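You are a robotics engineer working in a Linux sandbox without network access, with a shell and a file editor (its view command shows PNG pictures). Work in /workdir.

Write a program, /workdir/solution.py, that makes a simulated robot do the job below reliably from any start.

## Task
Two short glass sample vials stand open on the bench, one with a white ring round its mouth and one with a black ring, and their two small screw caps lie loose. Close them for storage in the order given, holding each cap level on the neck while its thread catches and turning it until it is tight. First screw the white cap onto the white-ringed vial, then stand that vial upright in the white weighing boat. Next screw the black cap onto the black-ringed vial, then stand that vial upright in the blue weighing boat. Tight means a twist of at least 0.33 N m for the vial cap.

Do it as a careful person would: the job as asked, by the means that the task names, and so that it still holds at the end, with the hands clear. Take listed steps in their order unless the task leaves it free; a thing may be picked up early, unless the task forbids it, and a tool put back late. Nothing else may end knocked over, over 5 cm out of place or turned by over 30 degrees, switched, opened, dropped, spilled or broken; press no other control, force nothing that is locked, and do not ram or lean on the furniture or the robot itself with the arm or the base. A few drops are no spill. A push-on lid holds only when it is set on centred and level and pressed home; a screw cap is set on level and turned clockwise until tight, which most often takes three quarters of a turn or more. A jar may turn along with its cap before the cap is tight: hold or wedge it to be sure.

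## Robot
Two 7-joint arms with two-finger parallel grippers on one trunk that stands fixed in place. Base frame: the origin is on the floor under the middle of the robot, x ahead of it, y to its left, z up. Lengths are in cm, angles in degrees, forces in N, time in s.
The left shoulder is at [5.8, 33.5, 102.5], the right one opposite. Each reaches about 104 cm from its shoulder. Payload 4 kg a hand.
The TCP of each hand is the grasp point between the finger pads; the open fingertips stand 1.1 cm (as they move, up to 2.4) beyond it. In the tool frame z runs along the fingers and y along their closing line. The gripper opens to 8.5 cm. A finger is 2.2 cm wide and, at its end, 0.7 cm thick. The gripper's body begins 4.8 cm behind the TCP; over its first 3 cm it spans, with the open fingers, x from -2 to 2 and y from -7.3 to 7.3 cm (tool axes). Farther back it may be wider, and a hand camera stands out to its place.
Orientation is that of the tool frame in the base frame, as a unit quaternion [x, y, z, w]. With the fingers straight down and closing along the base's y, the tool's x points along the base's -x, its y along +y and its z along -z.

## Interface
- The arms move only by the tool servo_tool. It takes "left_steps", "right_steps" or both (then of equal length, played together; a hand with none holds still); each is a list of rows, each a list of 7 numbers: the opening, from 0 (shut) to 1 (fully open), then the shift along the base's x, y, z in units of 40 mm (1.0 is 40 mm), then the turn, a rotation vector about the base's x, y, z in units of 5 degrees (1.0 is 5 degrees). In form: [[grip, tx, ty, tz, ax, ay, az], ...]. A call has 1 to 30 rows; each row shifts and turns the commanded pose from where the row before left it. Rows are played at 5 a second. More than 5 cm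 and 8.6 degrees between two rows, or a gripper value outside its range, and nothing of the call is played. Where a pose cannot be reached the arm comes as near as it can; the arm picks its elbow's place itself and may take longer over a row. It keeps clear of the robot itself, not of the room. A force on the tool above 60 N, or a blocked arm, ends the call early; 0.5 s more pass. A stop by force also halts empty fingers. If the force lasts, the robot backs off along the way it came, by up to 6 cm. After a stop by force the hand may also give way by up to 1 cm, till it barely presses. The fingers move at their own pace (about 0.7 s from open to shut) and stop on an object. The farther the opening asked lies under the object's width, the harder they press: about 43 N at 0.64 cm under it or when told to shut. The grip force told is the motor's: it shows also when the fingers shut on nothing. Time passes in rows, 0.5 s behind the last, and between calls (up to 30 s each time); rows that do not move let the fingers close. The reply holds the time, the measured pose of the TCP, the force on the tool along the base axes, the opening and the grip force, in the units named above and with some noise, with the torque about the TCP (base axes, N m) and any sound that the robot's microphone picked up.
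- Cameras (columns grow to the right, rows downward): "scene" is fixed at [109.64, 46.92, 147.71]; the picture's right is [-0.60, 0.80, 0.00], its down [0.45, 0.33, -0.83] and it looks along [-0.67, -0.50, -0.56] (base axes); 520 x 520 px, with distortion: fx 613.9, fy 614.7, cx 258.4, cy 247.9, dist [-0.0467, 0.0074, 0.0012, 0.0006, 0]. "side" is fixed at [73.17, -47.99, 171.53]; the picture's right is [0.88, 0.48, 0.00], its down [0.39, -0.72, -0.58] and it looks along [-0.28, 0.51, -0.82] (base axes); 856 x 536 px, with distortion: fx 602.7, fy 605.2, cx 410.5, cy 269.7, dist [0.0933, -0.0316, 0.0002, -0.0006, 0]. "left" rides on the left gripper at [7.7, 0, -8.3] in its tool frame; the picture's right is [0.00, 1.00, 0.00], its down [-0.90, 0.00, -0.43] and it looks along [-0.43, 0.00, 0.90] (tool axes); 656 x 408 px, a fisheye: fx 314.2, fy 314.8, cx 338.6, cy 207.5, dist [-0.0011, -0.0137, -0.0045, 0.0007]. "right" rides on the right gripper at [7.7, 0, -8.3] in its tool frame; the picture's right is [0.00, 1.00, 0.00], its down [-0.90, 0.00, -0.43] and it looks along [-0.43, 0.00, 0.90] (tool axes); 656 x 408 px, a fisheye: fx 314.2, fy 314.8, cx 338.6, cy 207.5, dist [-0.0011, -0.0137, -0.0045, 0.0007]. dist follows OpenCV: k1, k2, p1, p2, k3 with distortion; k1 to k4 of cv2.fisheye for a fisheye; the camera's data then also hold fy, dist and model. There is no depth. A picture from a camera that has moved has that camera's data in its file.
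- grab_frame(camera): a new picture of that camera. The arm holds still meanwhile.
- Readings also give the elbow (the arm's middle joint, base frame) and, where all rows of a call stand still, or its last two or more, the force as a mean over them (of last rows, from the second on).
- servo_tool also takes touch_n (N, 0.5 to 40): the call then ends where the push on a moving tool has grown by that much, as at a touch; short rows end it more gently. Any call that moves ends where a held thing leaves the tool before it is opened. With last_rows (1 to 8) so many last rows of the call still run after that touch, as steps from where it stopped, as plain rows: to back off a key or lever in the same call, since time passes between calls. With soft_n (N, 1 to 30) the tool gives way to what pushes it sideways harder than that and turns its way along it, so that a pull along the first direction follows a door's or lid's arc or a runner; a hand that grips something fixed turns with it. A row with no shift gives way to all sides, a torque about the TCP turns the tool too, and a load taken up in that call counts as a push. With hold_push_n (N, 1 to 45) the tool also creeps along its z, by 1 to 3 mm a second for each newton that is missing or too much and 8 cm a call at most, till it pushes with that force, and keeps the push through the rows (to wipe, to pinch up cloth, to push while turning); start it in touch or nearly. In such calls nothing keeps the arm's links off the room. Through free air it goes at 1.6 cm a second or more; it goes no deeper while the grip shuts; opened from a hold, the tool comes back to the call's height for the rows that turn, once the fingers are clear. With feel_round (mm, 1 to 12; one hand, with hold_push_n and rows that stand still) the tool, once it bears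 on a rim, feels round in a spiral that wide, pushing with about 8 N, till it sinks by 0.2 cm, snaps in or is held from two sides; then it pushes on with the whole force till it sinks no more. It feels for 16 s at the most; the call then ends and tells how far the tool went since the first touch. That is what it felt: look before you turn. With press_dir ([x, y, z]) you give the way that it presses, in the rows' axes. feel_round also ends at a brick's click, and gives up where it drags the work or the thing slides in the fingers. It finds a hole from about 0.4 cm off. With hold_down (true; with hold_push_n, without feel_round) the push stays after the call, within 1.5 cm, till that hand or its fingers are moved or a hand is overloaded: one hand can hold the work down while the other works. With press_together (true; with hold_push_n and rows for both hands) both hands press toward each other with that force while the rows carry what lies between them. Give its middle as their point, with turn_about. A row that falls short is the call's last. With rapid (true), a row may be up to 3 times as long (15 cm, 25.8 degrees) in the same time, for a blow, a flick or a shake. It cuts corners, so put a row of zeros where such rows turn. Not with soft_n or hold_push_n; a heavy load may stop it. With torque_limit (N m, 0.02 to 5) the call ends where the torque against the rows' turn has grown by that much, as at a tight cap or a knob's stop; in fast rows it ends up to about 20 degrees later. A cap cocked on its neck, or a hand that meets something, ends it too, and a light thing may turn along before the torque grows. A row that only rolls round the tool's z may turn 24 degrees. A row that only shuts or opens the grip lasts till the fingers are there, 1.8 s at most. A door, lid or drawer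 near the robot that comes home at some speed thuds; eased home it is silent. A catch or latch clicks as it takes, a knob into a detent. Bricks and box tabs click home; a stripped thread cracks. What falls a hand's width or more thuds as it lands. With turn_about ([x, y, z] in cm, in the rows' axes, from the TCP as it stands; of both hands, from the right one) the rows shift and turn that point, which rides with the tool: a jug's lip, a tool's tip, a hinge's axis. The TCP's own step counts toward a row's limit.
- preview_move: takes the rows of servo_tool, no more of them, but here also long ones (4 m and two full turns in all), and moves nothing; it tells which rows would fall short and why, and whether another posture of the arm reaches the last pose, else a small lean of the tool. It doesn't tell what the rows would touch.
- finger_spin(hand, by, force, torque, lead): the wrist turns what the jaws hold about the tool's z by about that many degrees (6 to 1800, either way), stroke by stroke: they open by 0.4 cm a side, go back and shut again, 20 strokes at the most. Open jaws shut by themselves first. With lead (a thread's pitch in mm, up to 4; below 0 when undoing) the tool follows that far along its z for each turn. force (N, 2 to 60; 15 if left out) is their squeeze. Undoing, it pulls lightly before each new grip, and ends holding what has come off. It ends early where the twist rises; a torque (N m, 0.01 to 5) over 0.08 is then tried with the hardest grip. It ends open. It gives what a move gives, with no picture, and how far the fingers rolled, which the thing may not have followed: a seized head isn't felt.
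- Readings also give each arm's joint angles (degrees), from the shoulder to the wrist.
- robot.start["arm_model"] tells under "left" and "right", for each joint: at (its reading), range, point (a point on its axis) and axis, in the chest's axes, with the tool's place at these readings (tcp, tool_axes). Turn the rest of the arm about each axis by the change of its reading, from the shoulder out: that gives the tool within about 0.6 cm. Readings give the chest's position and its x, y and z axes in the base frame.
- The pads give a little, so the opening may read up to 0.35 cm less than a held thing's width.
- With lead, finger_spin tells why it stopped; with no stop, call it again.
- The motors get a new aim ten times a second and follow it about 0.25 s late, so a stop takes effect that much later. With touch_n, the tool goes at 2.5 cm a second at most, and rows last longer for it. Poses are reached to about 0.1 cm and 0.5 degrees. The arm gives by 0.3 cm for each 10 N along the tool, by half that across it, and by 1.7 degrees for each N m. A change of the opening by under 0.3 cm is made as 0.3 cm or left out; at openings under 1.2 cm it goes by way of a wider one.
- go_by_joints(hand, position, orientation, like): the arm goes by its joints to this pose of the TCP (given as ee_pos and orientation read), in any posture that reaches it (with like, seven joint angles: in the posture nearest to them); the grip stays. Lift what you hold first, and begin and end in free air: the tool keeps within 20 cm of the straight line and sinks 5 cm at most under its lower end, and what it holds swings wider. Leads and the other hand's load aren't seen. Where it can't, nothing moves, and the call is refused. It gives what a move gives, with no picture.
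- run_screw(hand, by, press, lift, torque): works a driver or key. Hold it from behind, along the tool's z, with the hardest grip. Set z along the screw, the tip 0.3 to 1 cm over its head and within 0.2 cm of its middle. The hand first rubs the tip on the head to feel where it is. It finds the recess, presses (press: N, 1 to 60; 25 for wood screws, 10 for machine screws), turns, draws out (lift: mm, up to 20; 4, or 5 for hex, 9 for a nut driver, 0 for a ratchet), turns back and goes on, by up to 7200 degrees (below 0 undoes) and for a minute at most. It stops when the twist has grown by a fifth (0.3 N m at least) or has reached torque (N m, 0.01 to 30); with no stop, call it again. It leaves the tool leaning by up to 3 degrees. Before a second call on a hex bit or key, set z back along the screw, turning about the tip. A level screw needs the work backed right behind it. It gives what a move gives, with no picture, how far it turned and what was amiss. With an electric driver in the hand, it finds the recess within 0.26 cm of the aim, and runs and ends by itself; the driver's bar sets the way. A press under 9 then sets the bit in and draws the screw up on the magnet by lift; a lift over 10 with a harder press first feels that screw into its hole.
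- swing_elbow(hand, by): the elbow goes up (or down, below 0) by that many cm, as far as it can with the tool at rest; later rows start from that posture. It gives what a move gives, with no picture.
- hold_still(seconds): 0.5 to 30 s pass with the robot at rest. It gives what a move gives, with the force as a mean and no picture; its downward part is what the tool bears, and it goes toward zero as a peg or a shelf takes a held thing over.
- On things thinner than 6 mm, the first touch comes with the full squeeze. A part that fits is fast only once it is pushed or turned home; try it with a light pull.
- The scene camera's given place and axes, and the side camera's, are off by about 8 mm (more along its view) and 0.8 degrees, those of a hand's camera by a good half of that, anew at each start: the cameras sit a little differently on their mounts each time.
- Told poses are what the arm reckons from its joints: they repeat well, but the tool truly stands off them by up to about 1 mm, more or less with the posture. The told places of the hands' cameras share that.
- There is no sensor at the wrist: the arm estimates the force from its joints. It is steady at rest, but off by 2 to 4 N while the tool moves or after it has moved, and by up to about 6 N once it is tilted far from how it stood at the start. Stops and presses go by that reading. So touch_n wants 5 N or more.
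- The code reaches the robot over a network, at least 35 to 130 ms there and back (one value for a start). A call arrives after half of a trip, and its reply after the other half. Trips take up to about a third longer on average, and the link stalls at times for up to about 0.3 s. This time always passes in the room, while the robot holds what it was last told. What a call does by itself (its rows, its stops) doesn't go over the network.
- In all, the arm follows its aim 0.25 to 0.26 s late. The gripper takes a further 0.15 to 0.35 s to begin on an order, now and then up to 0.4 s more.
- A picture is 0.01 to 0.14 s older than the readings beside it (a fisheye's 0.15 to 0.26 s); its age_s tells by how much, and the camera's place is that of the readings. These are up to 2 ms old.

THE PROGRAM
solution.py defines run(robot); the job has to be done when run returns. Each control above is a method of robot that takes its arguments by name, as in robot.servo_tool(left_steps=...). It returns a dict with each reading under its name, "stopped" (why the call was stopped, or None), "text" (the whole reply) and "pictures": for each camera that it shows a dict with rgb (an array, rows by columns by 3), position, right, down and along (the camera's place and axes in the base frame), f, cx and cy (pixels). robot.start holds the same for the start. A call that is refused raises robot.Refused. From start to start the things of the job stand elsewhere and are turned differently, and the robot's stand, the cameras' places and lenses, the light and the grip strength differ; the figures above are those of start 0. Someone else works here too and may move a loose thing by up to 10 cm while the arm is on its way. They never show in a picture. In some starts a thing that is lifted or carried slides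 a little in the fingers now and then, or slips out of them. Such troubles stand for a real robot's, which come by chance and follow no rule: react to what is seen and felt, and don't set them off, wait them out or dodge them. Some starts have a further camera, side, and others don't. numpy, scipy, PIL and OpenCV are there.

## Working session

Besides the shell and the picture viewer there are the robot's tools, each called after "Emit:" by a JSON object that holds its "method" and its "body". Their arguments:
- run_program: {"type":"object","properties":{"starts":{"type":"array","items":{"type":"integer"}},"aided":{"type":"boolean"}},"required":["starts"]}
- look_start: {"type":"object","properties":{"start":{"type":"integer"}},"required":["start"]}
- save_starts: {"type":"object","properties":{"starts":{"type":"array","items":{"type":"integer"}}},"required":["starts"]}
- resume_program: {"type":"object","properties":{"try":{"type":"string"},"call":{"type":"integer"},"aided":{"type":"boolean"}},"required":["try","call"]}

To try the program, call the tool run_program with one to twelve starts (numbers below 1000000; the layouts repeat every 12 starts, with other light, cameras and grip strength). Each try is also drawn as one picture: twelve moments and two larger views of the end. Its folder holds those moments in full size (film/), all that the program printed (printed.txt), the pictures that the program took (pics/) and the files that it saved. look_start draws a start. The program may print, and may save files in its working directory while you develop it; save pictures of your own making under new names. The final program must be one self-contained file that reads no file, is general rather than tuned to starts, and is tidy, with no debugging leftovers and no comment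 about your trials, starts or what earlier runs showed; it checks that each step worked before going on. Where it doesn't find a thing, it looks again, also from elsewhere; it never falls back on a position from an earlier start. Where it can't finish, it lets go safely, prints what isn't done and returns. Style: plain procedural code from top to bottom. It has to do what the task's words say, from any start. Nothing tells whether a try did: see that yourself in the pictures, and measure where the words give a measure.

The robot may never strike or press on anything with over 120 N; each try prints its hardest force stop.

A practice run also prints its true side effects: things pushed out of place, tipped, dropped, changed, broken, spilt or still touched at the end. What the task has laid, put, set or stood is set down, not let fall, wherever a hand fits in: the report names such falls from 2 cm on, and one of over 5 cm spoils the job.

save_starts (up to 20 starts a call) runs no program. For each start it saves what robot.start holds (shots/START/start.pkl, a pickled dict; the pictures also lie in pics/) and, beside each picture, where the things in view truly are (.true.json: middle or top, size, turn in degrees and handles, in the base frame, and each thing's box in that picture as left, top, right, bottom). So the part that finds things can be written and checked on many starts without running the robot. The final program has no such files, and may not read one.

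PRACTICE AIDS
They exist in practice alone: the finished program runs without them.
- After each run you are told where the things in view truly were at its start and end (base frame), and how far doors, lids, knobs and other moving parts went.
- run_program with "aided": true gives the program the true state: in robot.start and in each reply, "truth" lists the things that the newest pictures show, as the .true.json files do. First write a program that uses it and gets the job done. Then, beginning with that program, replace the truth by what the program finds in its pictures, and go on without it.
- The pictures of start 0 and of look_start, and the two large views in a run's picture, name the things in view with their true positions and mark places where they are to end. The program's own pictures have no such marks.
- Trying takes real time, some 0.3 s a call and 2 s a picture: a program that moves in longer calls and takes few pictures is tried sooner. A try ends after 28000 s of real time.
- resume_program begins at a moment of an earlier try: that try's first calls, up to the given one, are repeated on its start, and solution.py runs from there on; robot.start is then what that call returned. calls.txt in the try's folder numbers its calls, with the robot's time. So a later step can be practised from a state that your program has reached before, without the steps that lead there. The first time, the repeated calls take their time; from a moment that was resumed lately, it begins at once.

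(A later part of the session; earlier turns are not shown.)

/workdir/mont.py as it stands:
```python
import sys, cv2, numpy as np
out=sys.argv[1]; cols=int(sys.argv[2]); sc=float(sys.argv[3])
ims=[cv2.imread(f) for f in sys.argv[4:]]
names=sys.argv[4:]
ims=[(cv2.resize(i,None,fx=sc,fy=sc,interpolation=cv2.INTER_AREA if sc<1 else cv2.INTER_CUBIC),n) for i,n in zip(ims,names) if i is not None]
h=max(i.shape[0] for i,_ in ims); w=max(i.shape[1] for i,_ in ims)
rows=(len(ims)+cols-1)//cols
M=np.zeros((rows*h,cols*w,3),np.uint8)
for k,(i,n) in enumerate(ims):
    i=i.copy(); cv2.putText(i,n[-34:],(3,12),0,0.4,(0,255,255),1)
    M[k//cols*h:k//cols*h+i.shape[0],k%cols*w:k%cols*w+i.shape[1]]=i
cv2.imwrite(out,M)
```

View /workdir/pics/m_scene.png

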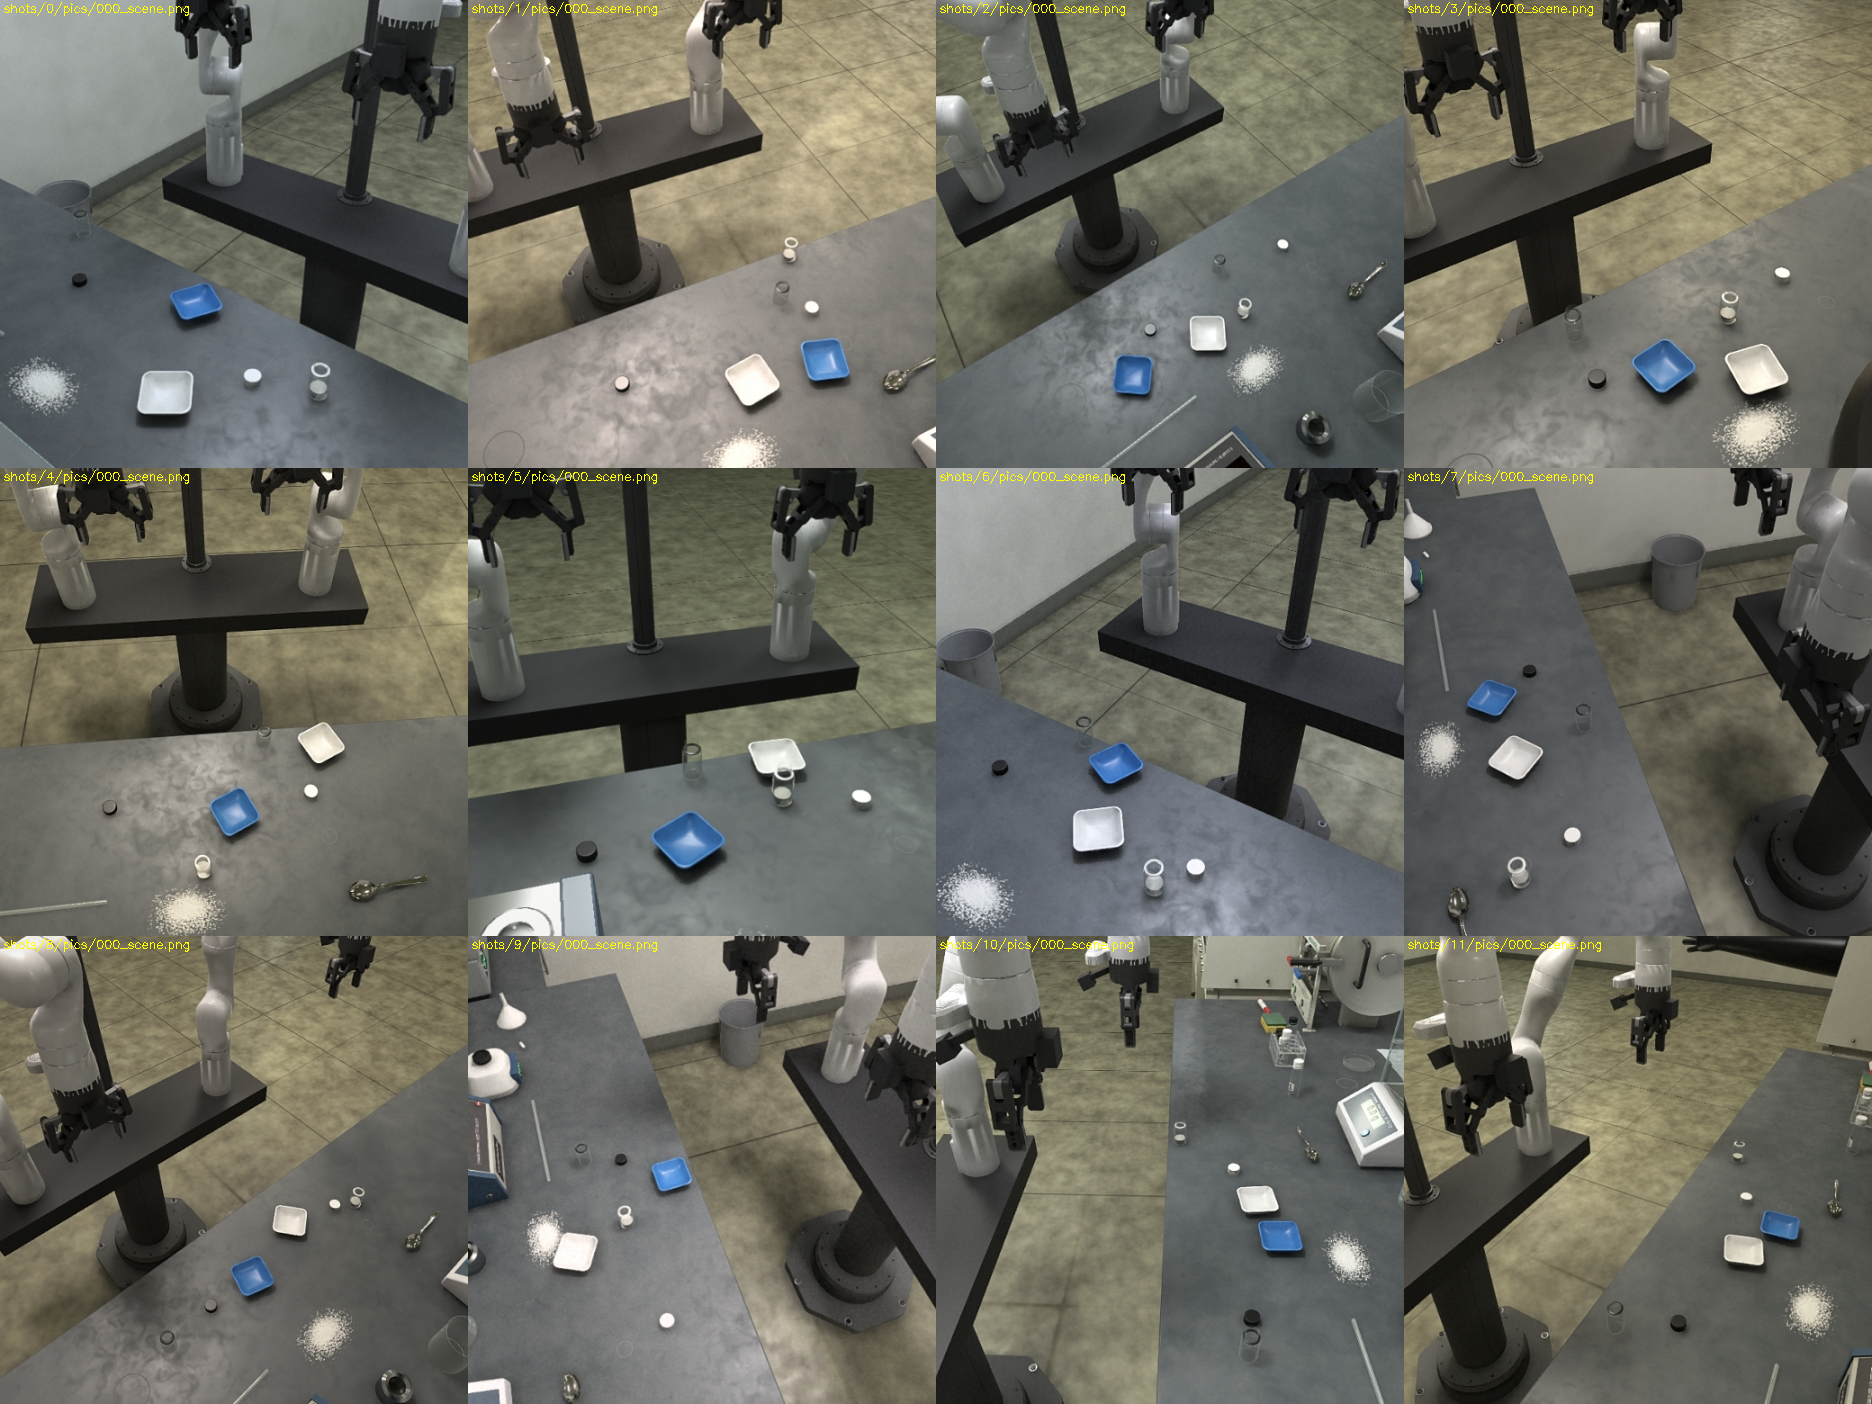

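View /workdir/pics/m_left.png

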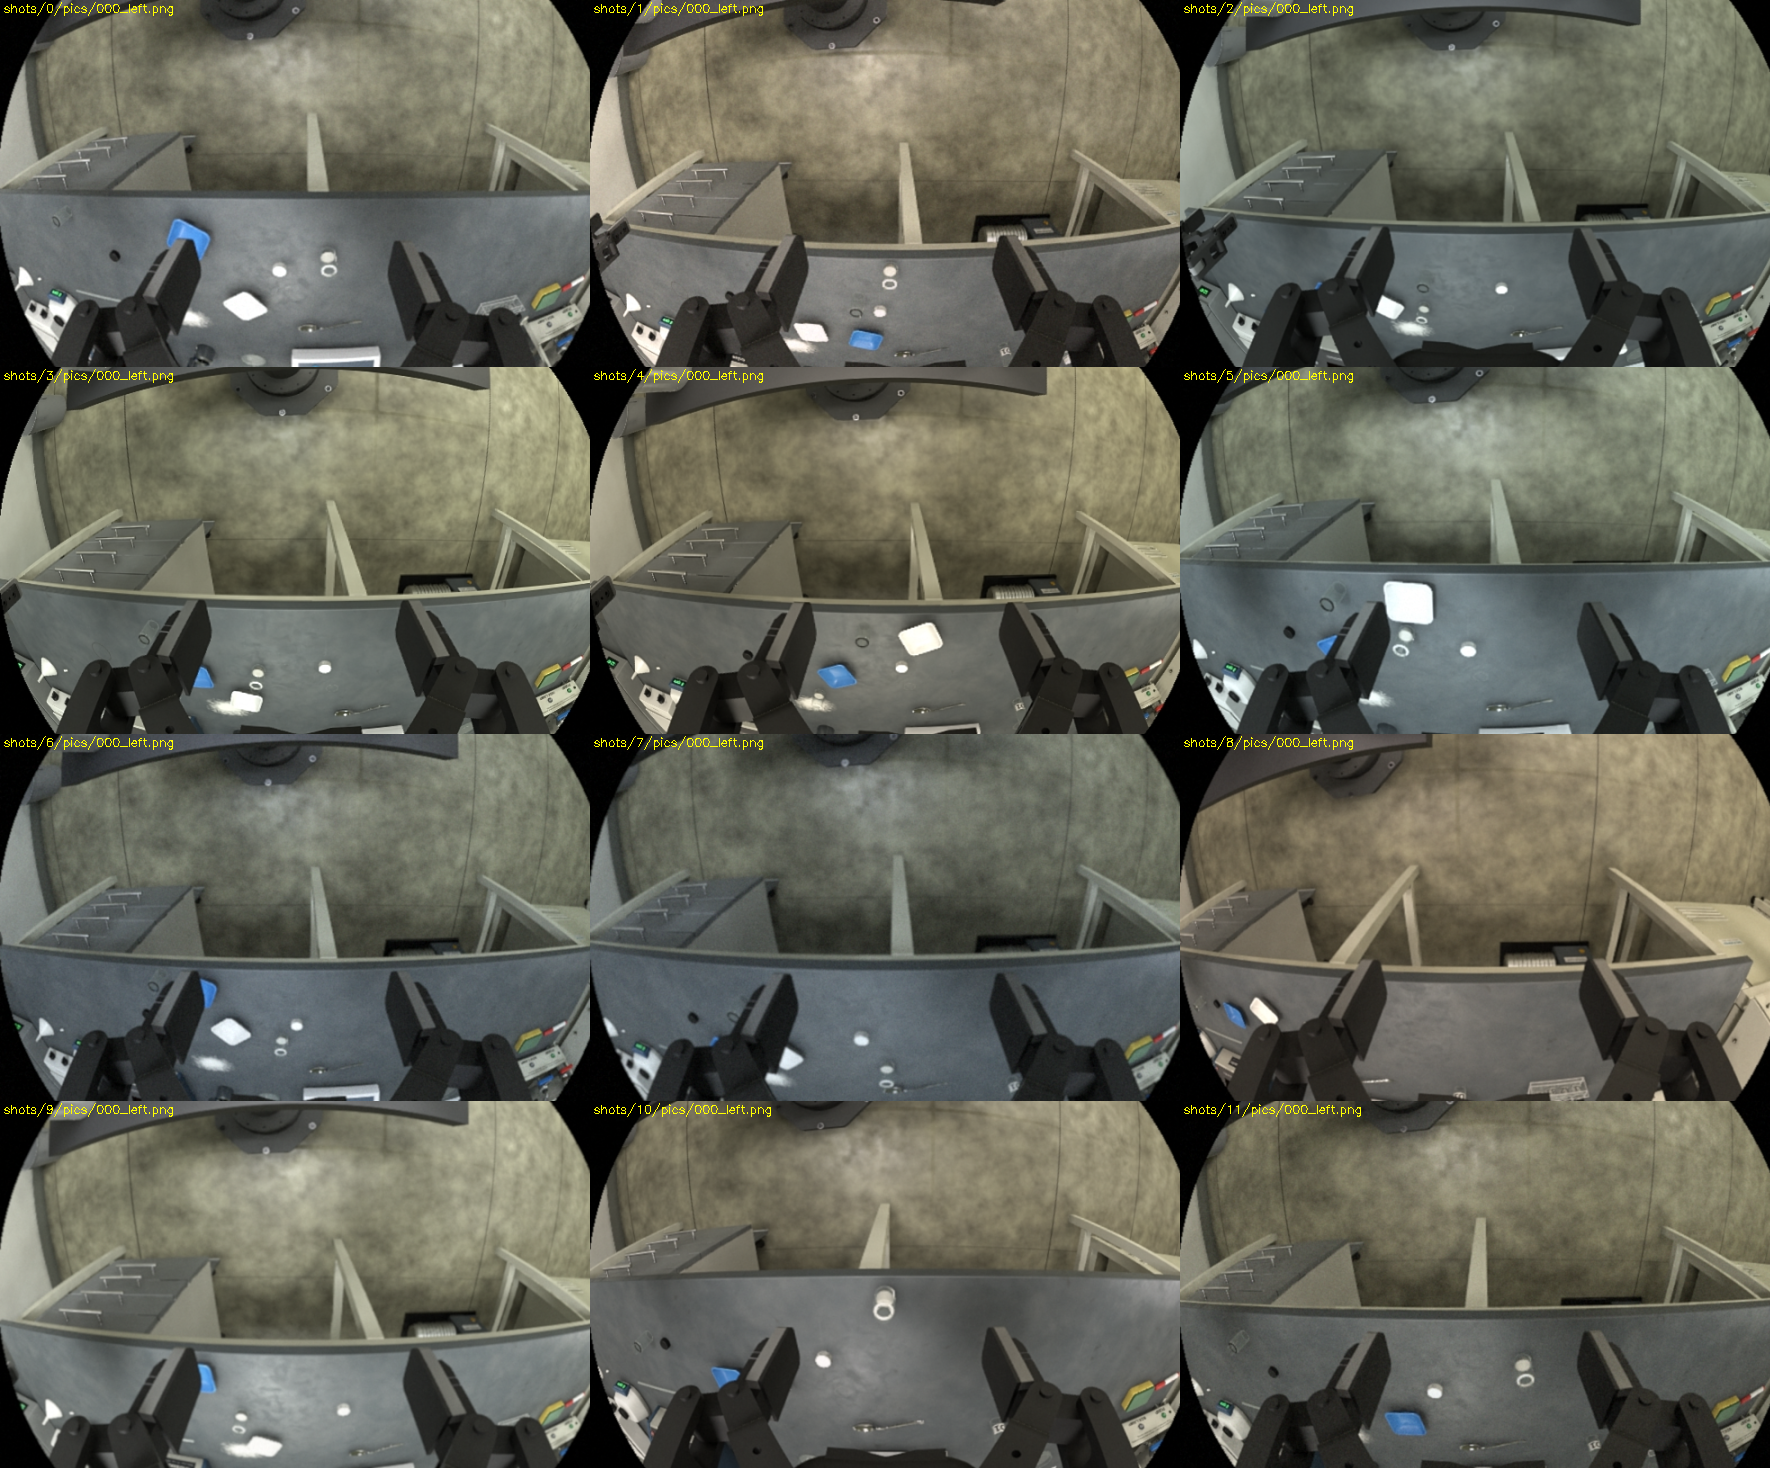

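```bash
mkdir -p /workdir/dev; cd /workdir; cat > dev/lib0.py <<'E'
import numpy as np, pickle, math
from scipy.spatial.transform import Rotation as Rot, Slerp
S={}
LOG=[]
def note(r,tag=''):
    S['r']=r
    LOG.append((tag,{k:v for k,v in r.items()}))
    return r
def pose(h):
    r=S['r']; return np.array(r[h+'_ee_pos'],float), Rot.from_quat(r[h+'_orientation'])
def lean(az,t):
    a,t=np.radians([az,t])
    z=np.array([np.sin(t)*np.cos(a),np.sin(t)*np.sin(a),-np.cos(t)])
    x=np.array([np.cos(t)*np.cos(a),np.cos(t)*np.sin(a),np.sin(t)])
    return Rot.from_matrix(np.c_[x,np.cross(z,x),z])
def brief(r,hs=('left','right')):
    s='t=%.1f stop=%s'%(r['time'],r['stopped'])
    for h in hs:
        s+='\n   %s p=%s q=%s w=%s ff=%s F=%s T=%s J=%s'%(h[0],r[h+'_ee_pos'],r[h+'_orientation'],r[h+'_width'],r[h+'_finger_force'],r[h+'_ft_force'],r[h+'_ft_torque'],r[h+'_joint angles'])
    return s
def go(robot,goals,step=3.5,turn=7.5,tail=1,say=True,**kw):
    # goals: hand -> (pos, Rot or None, grip or None)
    n=1; D={}
    for h,(p,R,g) in goals.items():
        p0,R0=pose(h)
        d=np.zeros(3) if p is None else np.array(p,float)-p0
        w=np.zeros(3) if R is None else (R*R0.inv()).as_rotvec(degrees=True)
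        if g is not None: S[h]=g
        D[h]=(d,w); n=max(n,math.ceil(np.linalg.norm(d)/step),math.ceil(np.linalg.norm(w)/turn))
    rows={h:[[S[h],*(d/n/4),*(w/n/5)]]*n+[[S[h],0,0,0,0,0,0]]*tail for h,(d,w) in D.items()}
    for i in range(0,n+tail,30):
        r=note(robot.servo_tool(**{h+'_steps':[[float(x) for x in q] for q in v[i:i+30]] for h,v in rows.items()},**kw))
        if r['stopped']: break
    if say:
        print('go',{h:(None if p is None else np.round(p,2).tolist()) for h,(p,R,g) in goals.items()},brief(r,goals), list(r['pictures']))
    return r
def shot(robot,cam,tag=''):
    r=robot.grab_frame(camera=cam)
    LOG.append((tag,r)); return r
def begin(robot):
    S.update(left=1.0,right=1.0); note(robot.start,'start')
def save():
    pickle.dump(LOG,open('log.pkl','wb'))
E
cat > dev/e1.py <<'E'
def run(robot):
    begin(robot)
    print([m for m in dir(robot) if not m.startswith('_')])
    print(robot.start.get('truth'))
    try:
        r=go(robot,{'left':((45,25,118),lean(270,0),1),'right':((45,-25,118),lean(90,0),1)})
        print(r['text'])
        r=go(robot,{'left':((62,18,112),lean(0,25),1),'right':((62,-18,112),lean(0,25),1)})
        r=shot(robot,'left'); print(r['text'], r.keys())
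        shot(robot,'right')
        go(robot,{'left':((63.5,26.4,100),lean(0,0),1),'right':((56.7,-28.8,100),lean(0,0),1)})
        shot(robot,'left');shot(robot,'right')
        go(robot,{'left':((63.5,26.4,94.5),lean(0,0),1),'right':((56.7,-28.8,94.5),lean(0,0),1)})
        shot(robot,'left');shot(robot,'right');shot(robot,'scene');shot(robot,'side')
        go(robot,{'left':((63.5,26.4,96),lean(0,0),1),'right':((56.7,-28.8,96),lean(0,0),1)})
        go(robot,{'left':((67,18,96),lean(0,0),1),'right':((67,-18,96),lean(0,0),1)})
        go(robot,{'left':((67,18,90),lean(0,0),0.5),'right':((67,-18,90),lean(0,0),0.5)})
        shot(robot,'left');shot(robot,'right')
        go(robot,{'left':((67,18,105),lean(0,0),1),'right':((67,-18,105),lean(0,0),1)})
        go(robot,{'left':((55,26.4,100),lean(0,70),1),'right':((48,-28.8,100),lean(0,70),1)})
        go(robot,{'left':((57,26.4,92),lean(0,70),1),'right':((50,-28.8,92),lean(0,70),1)})
        shot(robot,'left');shot(robot,'right');shot(robot,'scene');shot(robot,'side')
        r=robot.preview_move(left_steps=[[1,10,0,0,0,0,0],[1,5,0,0,0,0,0]]); print(r)
    finally:
        save()
E
cat dev/lib0.py dev/e1.py > solution.py
```

```text
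(no output)
```

Emit:
{"method": "run_program", "body": {"starts": [0], "aided": true}}

```text
start 0: the program ran to its end; ended at 24 s after 25 calls; force stops 0; side effects: none; picture: runs/002_start0/film.png
truly, at the start (base frame, cm): vial middle [63.5, 26.4, 89.0], turned -28.0 degrees; weighing boat middle [76.6, 10.6, 87.0], turned -144.0 degrees; vial middle [56.7, -28.8, 89.0], turned -7.0 degrees; weighing boat middle [60.3, 2.4, 87.0], turned -30.0 degrees; vial cap middle [67.0, 18.0, 86.6], turned -90.0 degrees; vial cap middle [67.0, -18.0, 86.6], turned -90.0 degrees
truly, at the end (base frame, cm): vial middle [63.5, 26.4, 89.0], turned -28.0 degrees; weighing boat middle [76.6, 10.6, 87.0], turned -144.0 degrees; vial middle [56.7, -28.8, 89.0], turned -7.0 degrees; weighing boat middle [60.3, 2.4, 87.0], turned -30.0 degrees; vial cap middle [67.0, 18.0, 86.6], turned -90.0 degrees; vial cap middle [67.0, -18.0, 86.6], turned -90.0 degrees; teaspoon middle [84.0, 28.0, 86.7], turned -86.0 degrees; stirring rod middle [83.0, -30.0, 86.3], turned -88.0 degrees; vial cap middle [85.0, 50.0, 95.3], turned -90.0 degrees; tall vial middle [85.0, 50.0, 90.8], turned -90.0 degrees; balance tare button middle [95.2, 25.0, 91.7], slid to -0.0 (shut 0.0, open 0.2); pellet press power button middle [93.0, -35.5, 95.5], slid to -0.0 (shut 0.0, open 0.2)
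truly, parts that move: pellet press power button slides from 0 (shut) to 2 (open) mm: -0 at the start, -0 to -0 on the way, -0 at the end; balance tare button slides from 0 (shut) to 2 (open) mm: -0 at the start, -0 to -0 on the way, -0 at the end; pellet press guard door turns from 0 (shut) to 115 (open) degrees: 0 at the start, 0 to 0 on the way, 0 at the end; pellet press release button slides from 0 (shut) to 2 (open) mm: -0 at the start, -0 to -0 on the way, -0 at the end; pellet press start button slides from 0 (shut) to 2 (open) mm: -0 at the start, -0 to -0 on the way, -0 at the end; mixer cup slides from 0 (shut) to 3 (open) mm: -0 at the start, -0 to -0 on the way, -0 at the end; balance right door slides from 0 (shut) to 150 (open) mm: 0 at the start, 0 to 0 on the way, 0 at the end
.0], 'right': [50.0, -28.8, 92.0]} t=23.1 stop=None
   l p=[56.53, 25.88, 97.61] q=[0.842, 0.001, 0.539, -0.001] w=8.48 ff=0.1 F=[0.1, -2.1, -0.4] T=[0.18, -0.11, 0.19] J=[7.1, 23.9, -13.4, 143.5, 155.2, 54.9, -168.5]
   r p=[51.37, -26.85, 100.8] q=[0.877, -0.001, 0.481, -0.002] w=8.53 ff=0.1 F=[-0.4, -2.0, 3.5] T=[-0.06, 0.58, 0.37] J=[83.5, 11.4, 77.8, 145.1, 3.2, -24.7, -15.6] []
{'stopped': None, 'text': 'left hand would fall short: row 2 (row 2: joint 7 at its end (1 is at the shoulder); short by 10.1 cm and 0.0 degrees; no clear posture reaches the last pose from here)', 'left hand would fall short': 'row 2 (row 2: joint 7 at its end (1 is at the shoulder); short by 10.1 cm and 0.0 degrees; no clear posture reaches the last pose from here)', 'truth': [{'name': 'vial', 'centre': [63.5, 26.4, 89.0], 'size': [2.7, 2.7, 6.0], 'yaw': -28.0, 'tilt': 0, 'foot_top_z': [86.0, 92.0]}, {'name': 'weighing boat', 'centre': [76.6, 10.6, 87.0], 'size': [7.0, 7.0, 2.0], 'yaw': -144.0, 'tilt':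 0, 'foot_top_z': [86.0, 88.0]}, {'name': 'vial', 'centre': [56.7, -28.8, 89.0], 'size': [2.7, 2.7, 6.0], 'yaw': -7.0, 'tilt': 0, 'foot_top_z': [86.0, 92.0]}, {'name': 'weighing boat', 'centre': [60.3, 2.4, 87.0], 'size': [7.0, 7.0, 2.0], 'yaw': -30.0, 'tilt': 0, 'foot_top_z': [86.0, 88.0]}, {'name': 'vial cap', 'centre': [67.0, 18.0, 86.6], 'size': [2.4, 2.4, 1.2], 'yaw': -90.0, 'tilt': 0, 'foot_top_z': [86.0, 87.2]}, {'name': 'vial cap', 'centre': [67.0, -18.0, 86.6], 'size': [2.4, 2.4, 1.2], 'yaw': -90.0, 'tilt': 0, 'foot_top_z': [86.0, 87.2]}, {'name': 'teaspoon', 'centre': [84.0, 28.0, 86.7], 'size': [14.0, 2.9, 1.4], 'yaw': -86.0, 'tilt': 0, 'foot_top_z': [86.0, 87.4], 'handles': [[83.9, 29.9, 86.7]]}, {'name': 'stirring rod', 'centre': [83.0, -30.0, 86.3], 'size': [25.0, 0.7, 0.7], 'yaw': -88.0, 'tilt': 0, 'foot_top_z': [86.0, 86.7]}, {'name': 'vial cap', 'centre': [85.0, 50.0, 95.3], 'size': [2.4, 2.4, 1.2], 'yaw': -90.0, 'tilt': 0, 'foot_top_z': [94.7, 95.9]}, {'name': 'tall vial', 'centre': [85.0, 50.0, 90.8], 'size': [2.7, 2.7, 9.6], 'yaw': -90.0, 'tilt': 0, 'foot_top_z': [86.0, 95.6]}, {'name': 'balance tare button', 'centre': [95.2, 25.0, 91.7], 'handles': [[95.1, 25.0, 91.9]], 'moves': 'slides', 'axis': [0.62, 0.0, -0.79], 'now': -0.0, 'shut_open': [0.0, 0.2]}, {'name': 'pellet press power button', 'centre': [93.0, -35.5, 95.5], 'handles': [[92.8, -35.5, 95.6]], 'moves': 'slides', 'axis': [0.61, 0.0, -0.79], 'now': -0.0, 'shut_open': [0.0, 0.2]}], 'pictures': {}}
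```

```bash
cd /workdir; ls runs/002_start0 runs/002_start0/*/; cut -c1-400 runs/002_start0/printed.txt; cat runs/002_start0/calls.txt | cut -c1-200
```

```text
runs/002_start0:
calls.txt
film
film.png
log.pkl
pics
printed.txt
solution.py

runs/002_start0/film/:
00_0s.png
01_7s.png
02_7s.png
03_11s.png
04_11s.png
05_17s.png
06_17s.png
07_23s.png
08_23s.png
09_23s.png
10_23s.png
11_24s.png

runs/002_start0/pics/:
000_left.json
000_left.png
000_right.json
000_right.png
000_scene.json
000_scene.png
000_side.json
000_side.png
004_left.json
004_left.png
005_right.json
005_right.png
007_left.json
007_left.png
008_right.json
008_right.png
010_left.json
010_left.png
011_right.json
011_right.png
012_scene.json
012_scene.png
013_side.json
013_side.png
017_left.json
017_left.png
018_right.json
018_right.png
024_left.json
024_left.png
025_right.json
025_right.png
026_scene.json
026_scene.png
027_side.json
027_side.png
['Refused', 'start']
[{'name': 'vial', 'centre': [63.5, 26.4, 89.0], 'size': [2.7, 2.7, 6.0], 'yaw': -28.0, 'tilt': 0, 'foot_top_z': [86.0, 92.0]}, {'name': 'weighing boat', 'centre': [76.6, 10.6, 87.0], 'size': [7.0, 7.0, 2.0], 'yaw': -144.0, 'tilt': 0, 'foot_top_z': [86.0, 88.0]}, {'name': 'vial', 'centre': [56.7, -28.8, 89.0], 'size': [2.7, 2.7, 6.0], 'yaw': -7.0, 'tilt': 0, 'foot_top_z': [86.0, 92.0]}, {'name': 'w
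go {'left': [45, 25, 118], 'right': [45, -25, 118]} t=3.5 stop=None
   l p=[45.02, 25.04, 118.03] q=[-0.706, 0.708, 0.001, 0.001] w=8.53 ff=0.1 F=[0.0, -0.3, 0.6] T=[0.04, 0.03, -0.07] J=[-10.9, 14.5, -31.8, 67.3, 7.8, 100.2, 71.4]
   r p=[44.98, -24.94, 118.05] q=[0.707, 0.707, 0.001, 0.0] w=8.53 ff=0.1 F=[-0.8, -0.6, -0.5] T=[-0.18, 0.07, -0.05] J=[22.7, 11.9, 15.3, 68.6, -3.3, 99.8, 81.8] []
time: 3.5
left_ee_pos: [45.02, 25.04, 118.03]
left_orientation: [-0.706, 0.708, 0.001, 0.001]
left_ft_force: [0.0, -0.3, 0.6]
left_ft_torque: [0.04, 0.03, -0.07]
left_width: 8.53
left_finger_force: 0.1
left_joint angles: [-10.9, 14.5, -31.8, 67.3, 7.8, 100.2, 71.4]
left_elbow: [15.9, 35.59, 143.29]
right_ee_pos: [44.98, -24.94, 118.05]
right_orientation: [0.707, 0.707, 0.001, 0.0]
right_ft_force: [-0.8, -0.6, -0.5]
right_ft_torque: [-0.18, 0.07, -0.05]
right_width: 8.53
right_finger_force: 0.1
right_joint angles: [22.7, 11.9, 15.3, 68.6, -3.3, 99.8, 81.8]
right_elbow: [14.38, -30.1, 143.58]
left joints allow a turn about the tool's z of: [140.0, -250.0]
right joints allow a turn about the tool's z of: [290.0, -100.0]
chest position: [0.02, 0.0, 102.48]
chest axes: [[1.0, 0.0, 0.0], [0.0, 1.0, 0.0], [0.0, 0.0, 1.0]]
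go {'left': [62, 18, 112], 'right': [62, -18, 112]} t=6.9 stop=None
   l p=[62.09, 17.97, 112.0] q=[0.976, 0.002, 0.22, 0.0] w=8.53 ff=0.0 F=[-1.0, -0.1, -1.3] T=[0.07, -0.32, -0.08] J=[10.4, 20.2, -13.3, 74.2, 15.6, 63.0, -26.4]
   r p=[61.97, -17.97, 111.98] q=[0.976, 0.001, 0.217, 0.001] w=8.53 ff=0.0 F=[0.4, -1.8, 0.7] T=[0.02, 0.1, 0.1] J=[39.4, 20.5, 30.8, 75.3, -5.7, 62.2, -10.8] []
taken dict_keys(['stopped', 'text', 'taken', 'truth', 'pictures'])
go {'left': [63.5, 26.4, 100.0], 'right': [56.7, -28.8, 100.0]} t=8.9 stop=None
   l p=[63.41, 26.51, 100.03] q=[1.0, 0.001, -0.001, 0.001] w=8.53 ff=0.0 F=[0.8, 1.2, -0.1] T=[-0.16, 0.15, -0.02] J=[-0.3, 40.3, -14.5, 57.7, 9.3, 83.1, -12.0]
   r p=[56.68, -28.89, 99.97] q=[1.0, 0.0, -0.001, -0.002] w=8.53 ff=0.1 F=[0.0, 0.4, -0.8] T=[-0.3, 0.17, -0.07] J=[21.5, 30.6, 29.0, 76.8, -14.9, 76.3, 7.6] []
go {'left': [63.5, 26.4, 94.5], 'right': [56.7, -28.8, 94.5]} t=10.3 stop=None
   l p=[63.56, 26.36, 94.45] q=[1.0, -0.004, -0.002, 0.0] w=8.53 ff=0.0 F=[-0.4, -0.9, 1.4] T=[0.22, 0.07, -0.05] J=[-0.3, 42.4, -14.1, 64.1, 9.7, 74.8, -12.3]
   r p=[56.76, -28.89, 94.46] q=[1.0, -0.001, -0.001, -0.002] w=8.53 ff=0.0 F=[-0.7, 0.3, -0.1] T=[-0.33, -0.06, 0.12] J=[21.1, 33.3, 27.6, 82.9, -16.1, 67.8, 8.8] []
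go {'left': [63.5, 26.4, 96.0], 'right': [56.7, -28.8, 96.0]} t=11.8 stop=None
   l p=[63.47, 26.37, 96.0] q=[1.0, 0.001, 0.002, -0.003] w=8.53 ff=0.1 F=[0.5, -1.3, 1.6] T=[0.21, 0.04, -0.03] J=[0.0, 41.3, -13.8, 63.2, 9.7, 76.4, -12.8]
   r p=[56.69, -28.77, 96.05] q=[1.0, -0.001, 0.002, 0.003] w=8.53 ff=0.0 F=[0.5, -0.5, -1.9] T=[-0.14, 0.1, -0.02] J=[21.7, 32.2, 28.0, 81.7, -15.2, 69.7, 7.8] []
go {'left': [67, 18, 96], 'right': [67, -18, 96]} t=13.5 stop=None
   l p=[67.07, 18.04, 95.99] q=[1.0, 0.001, -0.001, 0.001] w=8.53 ff=0.0 F=[0.5, 0.1, 0.5] T=[0.12, 0.1, -0.12] J=[9.0, 49.6, -12.8, 46.7, 9.6, 84.6, -18.4]
   r p=[66.97, -17.93, 95.94] q=[1.0, 0.002, -0.002, 0.0] w=8.53 ff=0.0 F=[-1.1, -0.3, -0.8] T=[-0.28, -0.17, 0.05] J=[22.9, 49.6, 25.1, 47.9, -18.9, 85.7, -4.2] []
go {'left': [67, 18, 90], 'right': [67, -18, 90]} t=15.2 stop=None
   l p=[66.98, 17.98, 90.03] q=[1.0, 0.0, -0.001, 0.004] w=4.24 ff=0.0 F=[-0.4, 0.8, 1.4] T=[-0.14, -0.17, 0.0] J=[8.4, 51.3, -12.6, 54.4, 9.7, 75.1, -18.9]
   r p=[67.03, -18.06, 90.03] q=[1.0, 0.0, -0.001, 0.0] w=4.24 ff=0.0 F=[0.6, -0.4, -0.1] T=[-0.16, 0.06, 0.01] J=[24.1, 51.7, 25.9, 55.3, -20.6, 76.9, -2.4] []
go {'left': [67, 18, 105], 'right': [67, -18, 105]} t=17.3 stop=None
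   l p=[66.93, 17.98, 105.03] q=[1.0, 0.001, 0.001, -0.002] w=8.48 ff=0.0 F=[0.9, -0.6, 1.8] T=[0.12, 0.22, -0.04] J=[11.1, 49.8, -11.4, 29.3, 9.1, 101.2, -16.8]
   r p=[66.98, -18.04, 104.99] q=[1.0, 0.001, 0.002, 0.0] w=8.53 ff=0.0 F=[-1.2, -0.4, -2.4] T=[-0.05, -0.21, 0.03] J=[20.1, 49.5, 25.3, 30.7, -19.4, 101.8, -7.1] []
go {'left': [55.0, 26.4, 100.0], 'right': [48.0, -28.8, 100.0]} t=22.2 stop=None
   l p=[56.26, 25.55, 100.56] q=[0.852, 0.0, 0.523, -0.004] w=8.48 ff=0.1 F=[0.2, -1.2, -0.1] T=[0.16, -0.09, 0.07] J=[6.2, 15.8, -14.7, 140.1, 149.3, 42.4, -161.9]
   r p=[51.43, -26.79, 100.9] q=[0.878, 0.0, 0.478, -0.001] w=8.53 ff=0.1 F=[-0.1, -2.0, 2.9] T=[0.04, 0.64, 0.25] J=[85.0, 11.2, 79.1, 144.5, 2.6, -23.3, -14.9] []
go {'left': [57.0, 26.4, 92.0], 'right': [50.0, -28.8, 92.0]} t=23.1 stop=None
   l p=[56.53, 25.88, 97.61] q=[0.842, 0.001, 0.539, -0.001] w=8.48 ff=0.1 F=[0.1, -2.1, -0.4] T=[0.18, -0.11, 0.19] J=[7.1, 23.9, -13.4, 143.5, 155.2, 54.9, -168.5]
   r p=[51.37, -26.85, 100.8] q=[0.877, -0.001, 0.481, -0.002] w=8.53 ff=0.1 F=[-0.4, -2.0, 3.5] T=[-0.06, 0.58, 0.37] J=[83.5, 11.4, 77.8, 145.1, 3.2, -24.7, -15.6] []
{'stopped': None, 'text': 'left hand would fall short: row 2 (row 2: joint 7 at its end (1 is at the shoulder); short by 10.1 cm and 0.0 degrees; no clear posture reaches the last pose from here)', 'left hand would fall short': 'row 2 (row 2: joint 7 at its end (1 is at the shoulder); short by 10.1 cm and 0.0 degrees; no clear posture reaches the last pose from here)', 'truth': [{'name': 'vial', '
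1 3.5 s servo_tool
2 6.9 s servo_tool
3 7.0 s grab_frame
4 7.1 s grab_frame
5 8.9 s servo_tool
6 9.0 s grab_frame
7 9.1 s grab_frame
8 10.3 s servo_tool
9 10.4 s grab_frame
10 10.5 s grab_frame
11 10.6 s grab_frame
12 10.7 s grab_frame
13 11.8 s servo_tool
14 13.5 s servo_tool
15 15.2 s servo_tool
16 15.3 s grab_frame
17 15.4 s grab_frame
18 17.3 s servo_tool
19 22.2 s servo_tool
20 23.1 s servo_tool
21 23.2 s grab_frame
22 23.4 s grab_frame
23 23.5 s grab_frame
24 23.6 s grab_frame
25 23.7 s preview_move
```

View /workdir/runs/002_start0/film.png

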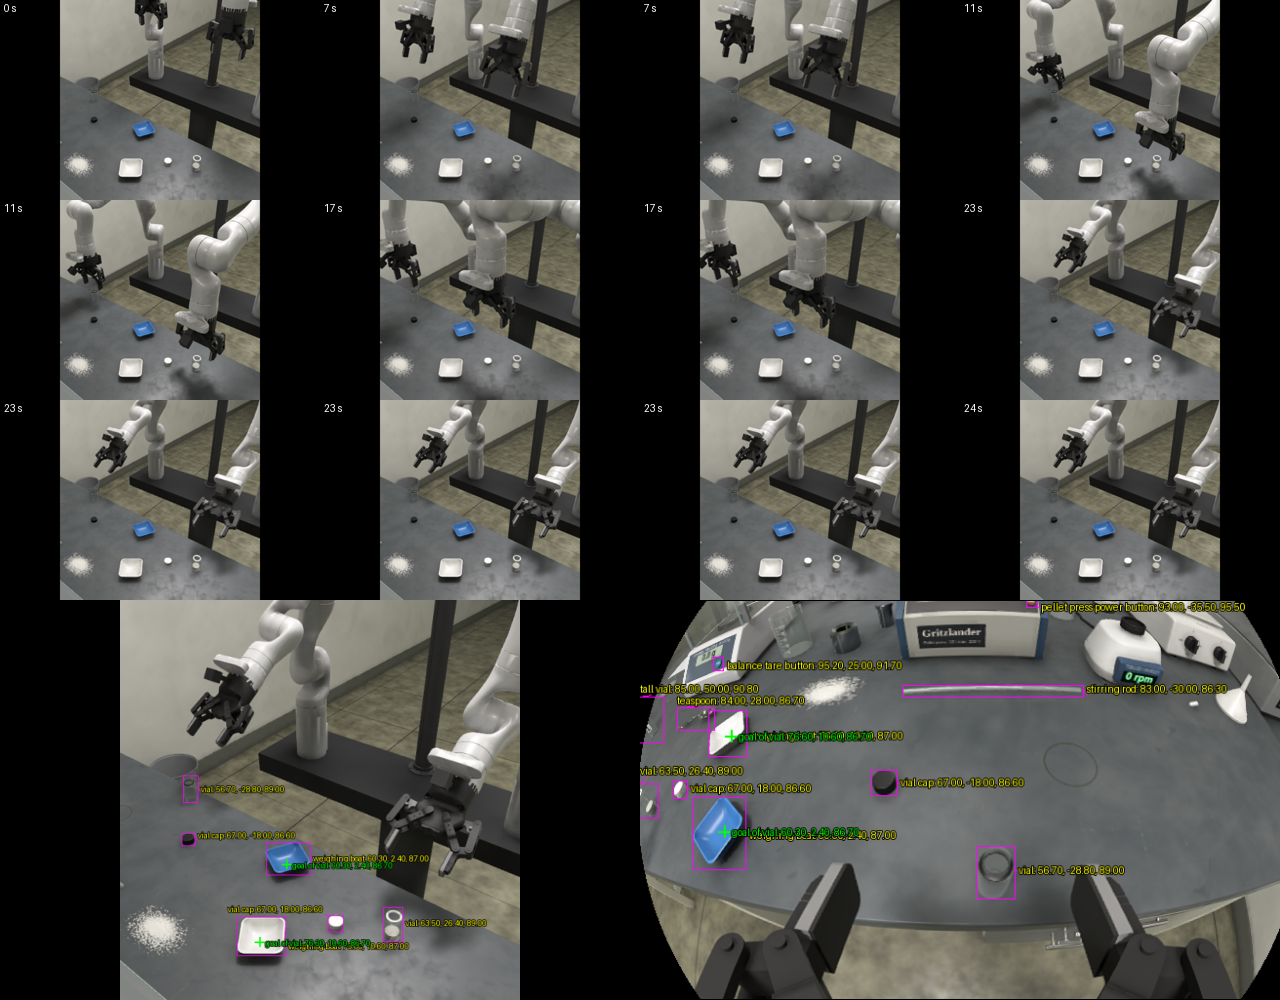

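```bash
cd /workdir; P=runs/002_start0/pics; python3 mont.py pics/m1.png 2 1.4 $P/004_left.png $P/005_right.png $P/007_left.png $P/008_right.png $P/010_left.png $P/011_right.png $P/017_left.png $P/018_right.png
```

```text
(no output)
```

View /workdir/pics/m1.png

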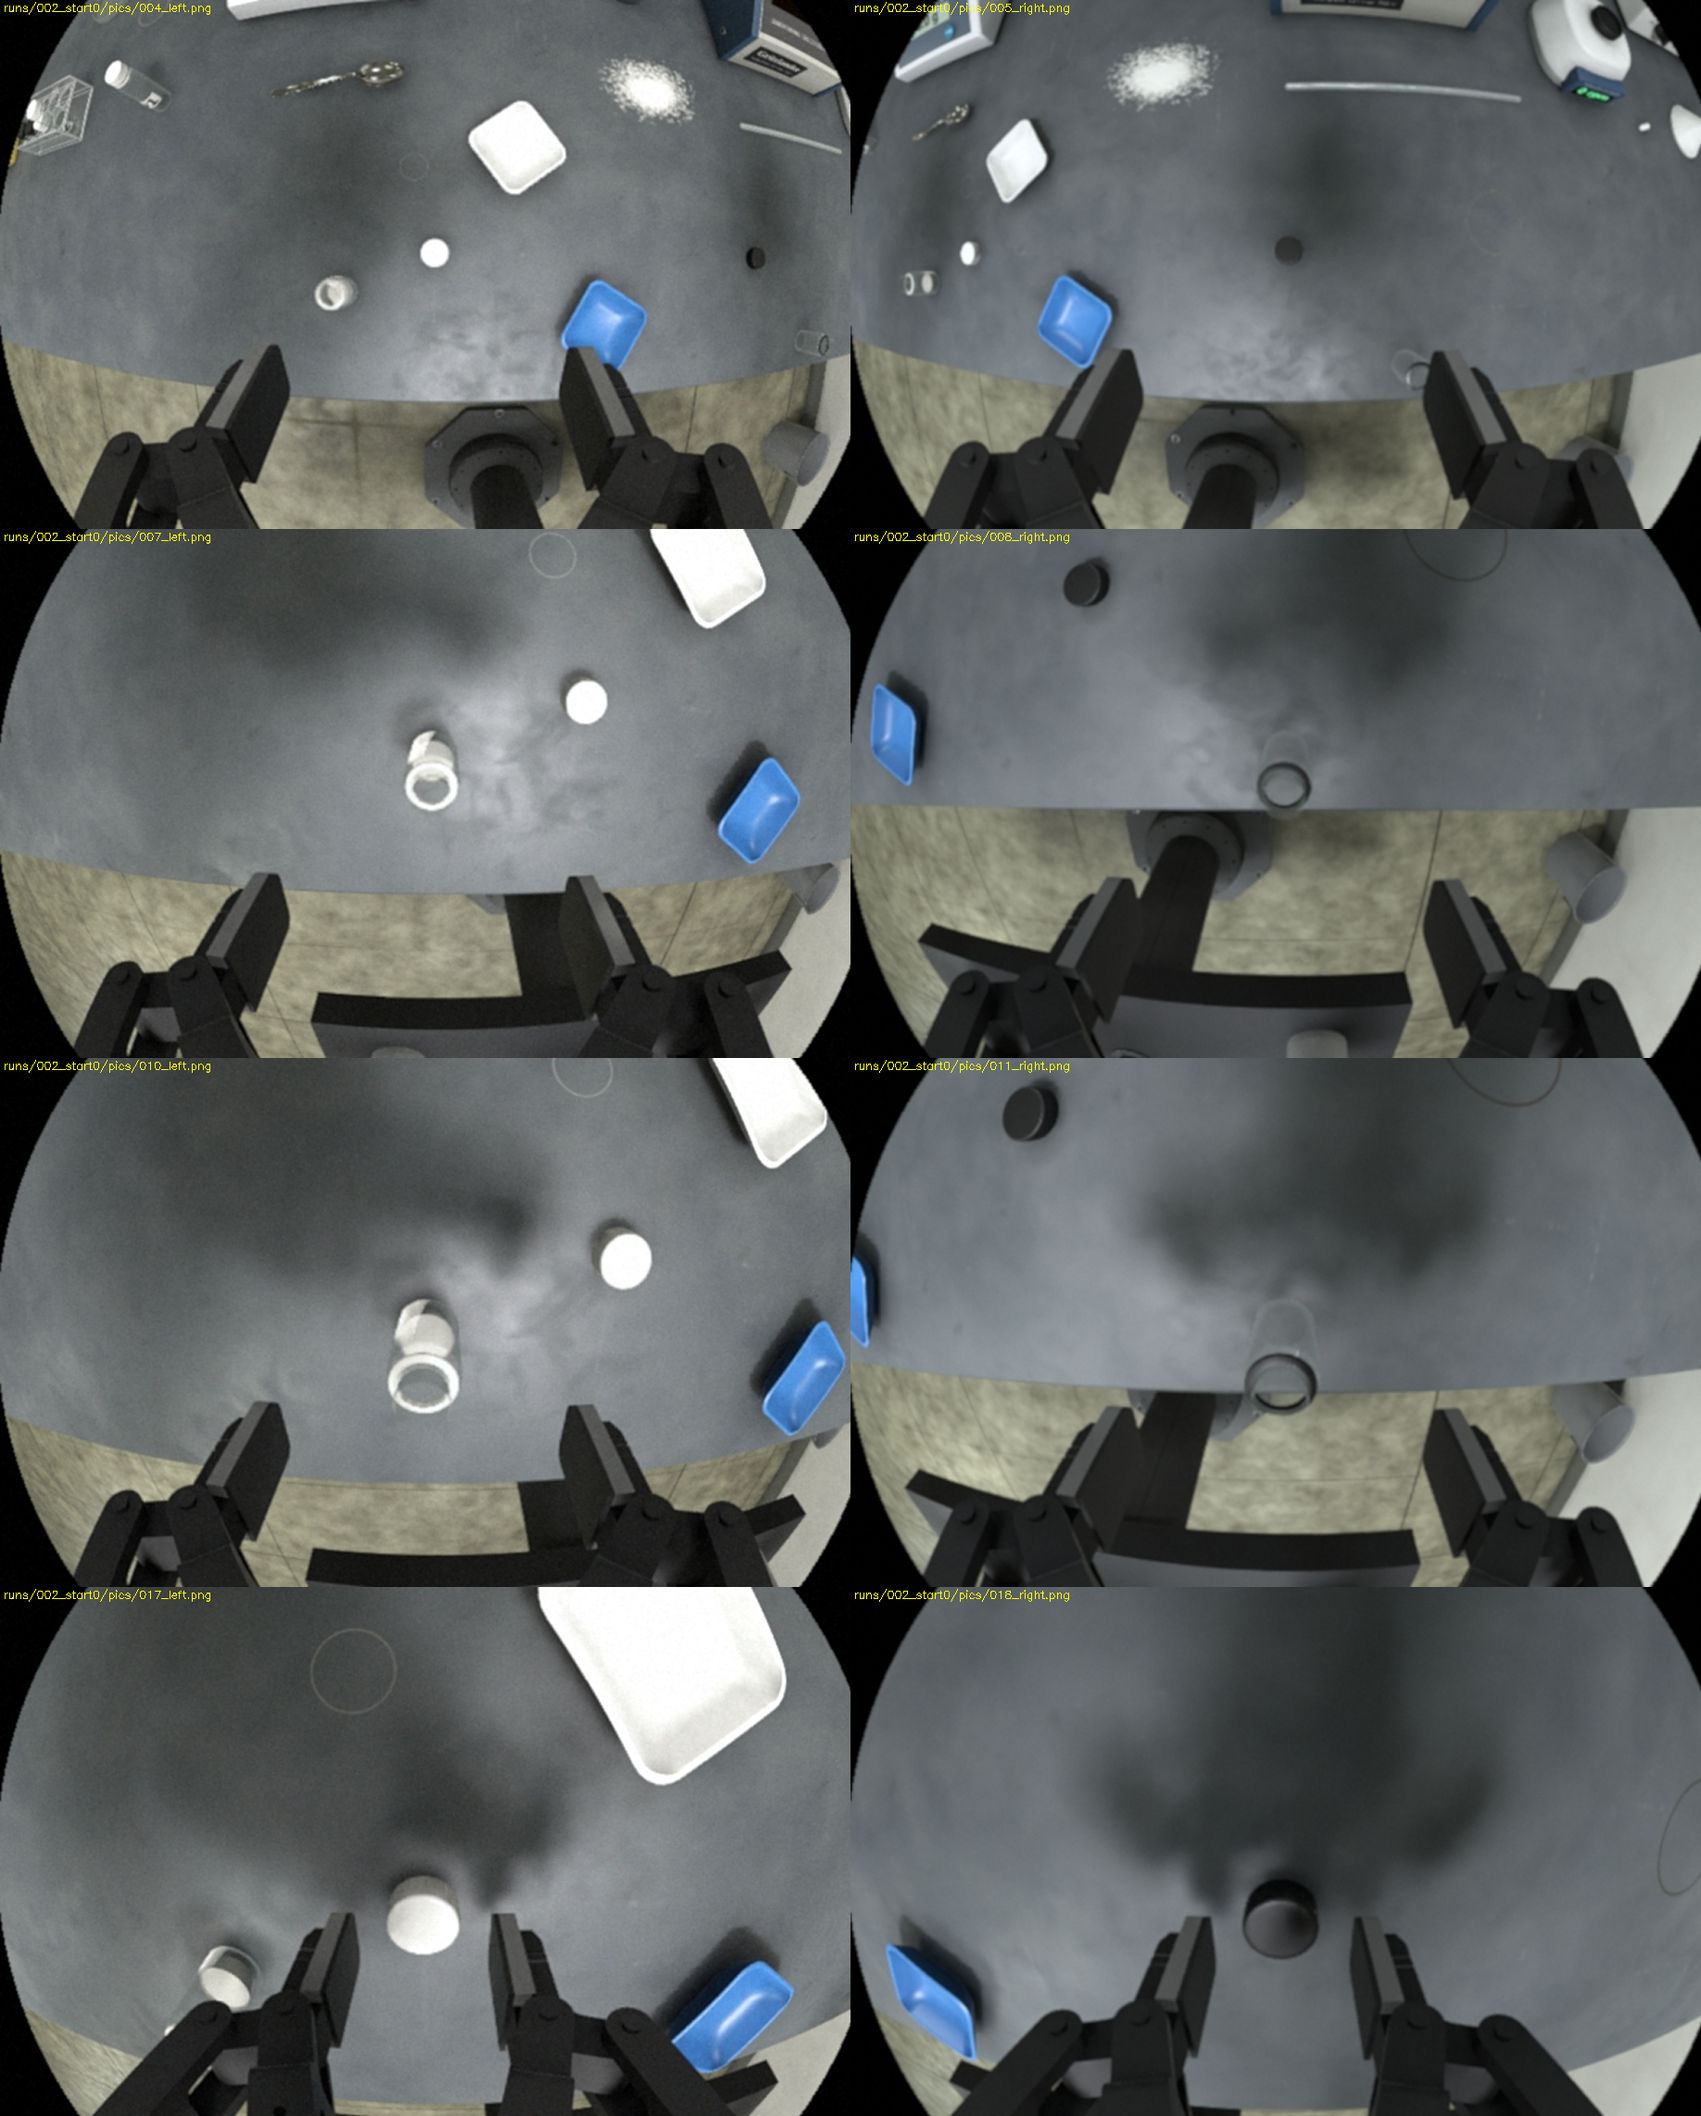

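```bash
cd /workdir; cat > crop.py <<'E'
import sys, cv2, numpy as np
# crop.py out cols half scale  file:u:v ...
out=sys.argv[1]; cols=int(sys.argv[2]); half=int(sys.argv[3]); sc=float(sys.argv[4])
ims=[]
for a in sys.argv[5:]:
    f,u,v=a.split(':'); u=int(u); v=int(v)
    i=cv2.copyMakeBorder(cv2.imread(f),half,half,half,half,0)[v:v+2*half,u:u+2*half]
    i=cv2.resize(i,None,fx=sc,fy=sc,interpolation=cv2.INTER_CUBIC)
    cv2.putText(i,f[-22:],(3,12),0,0.4,(0,255,255),1); ims.append(i)
h,w=ims[0].shape[:2]; rows=(len(ims)+cols-1)//cols
M=np.zeros((rows*h,cols*w,3),np.uint8)
for k,i in enumerate(ims): M[k//cols*h:k//cols*h+h,k%cols*w:k%cols*w+w]=i
cv2.imwrite(out,M)
E
P=runs/002_start0/pics; python3 crop.py pics/m1.png 3 60 5 $P/010_left.png:327:230 $P/011_right.png:332:230 $P/024_left.png:335:260 $P/025_right.png:356:270 $P/017_left.png:327:250 $P/018_right.png:332:250
```

```text
(no output)
```

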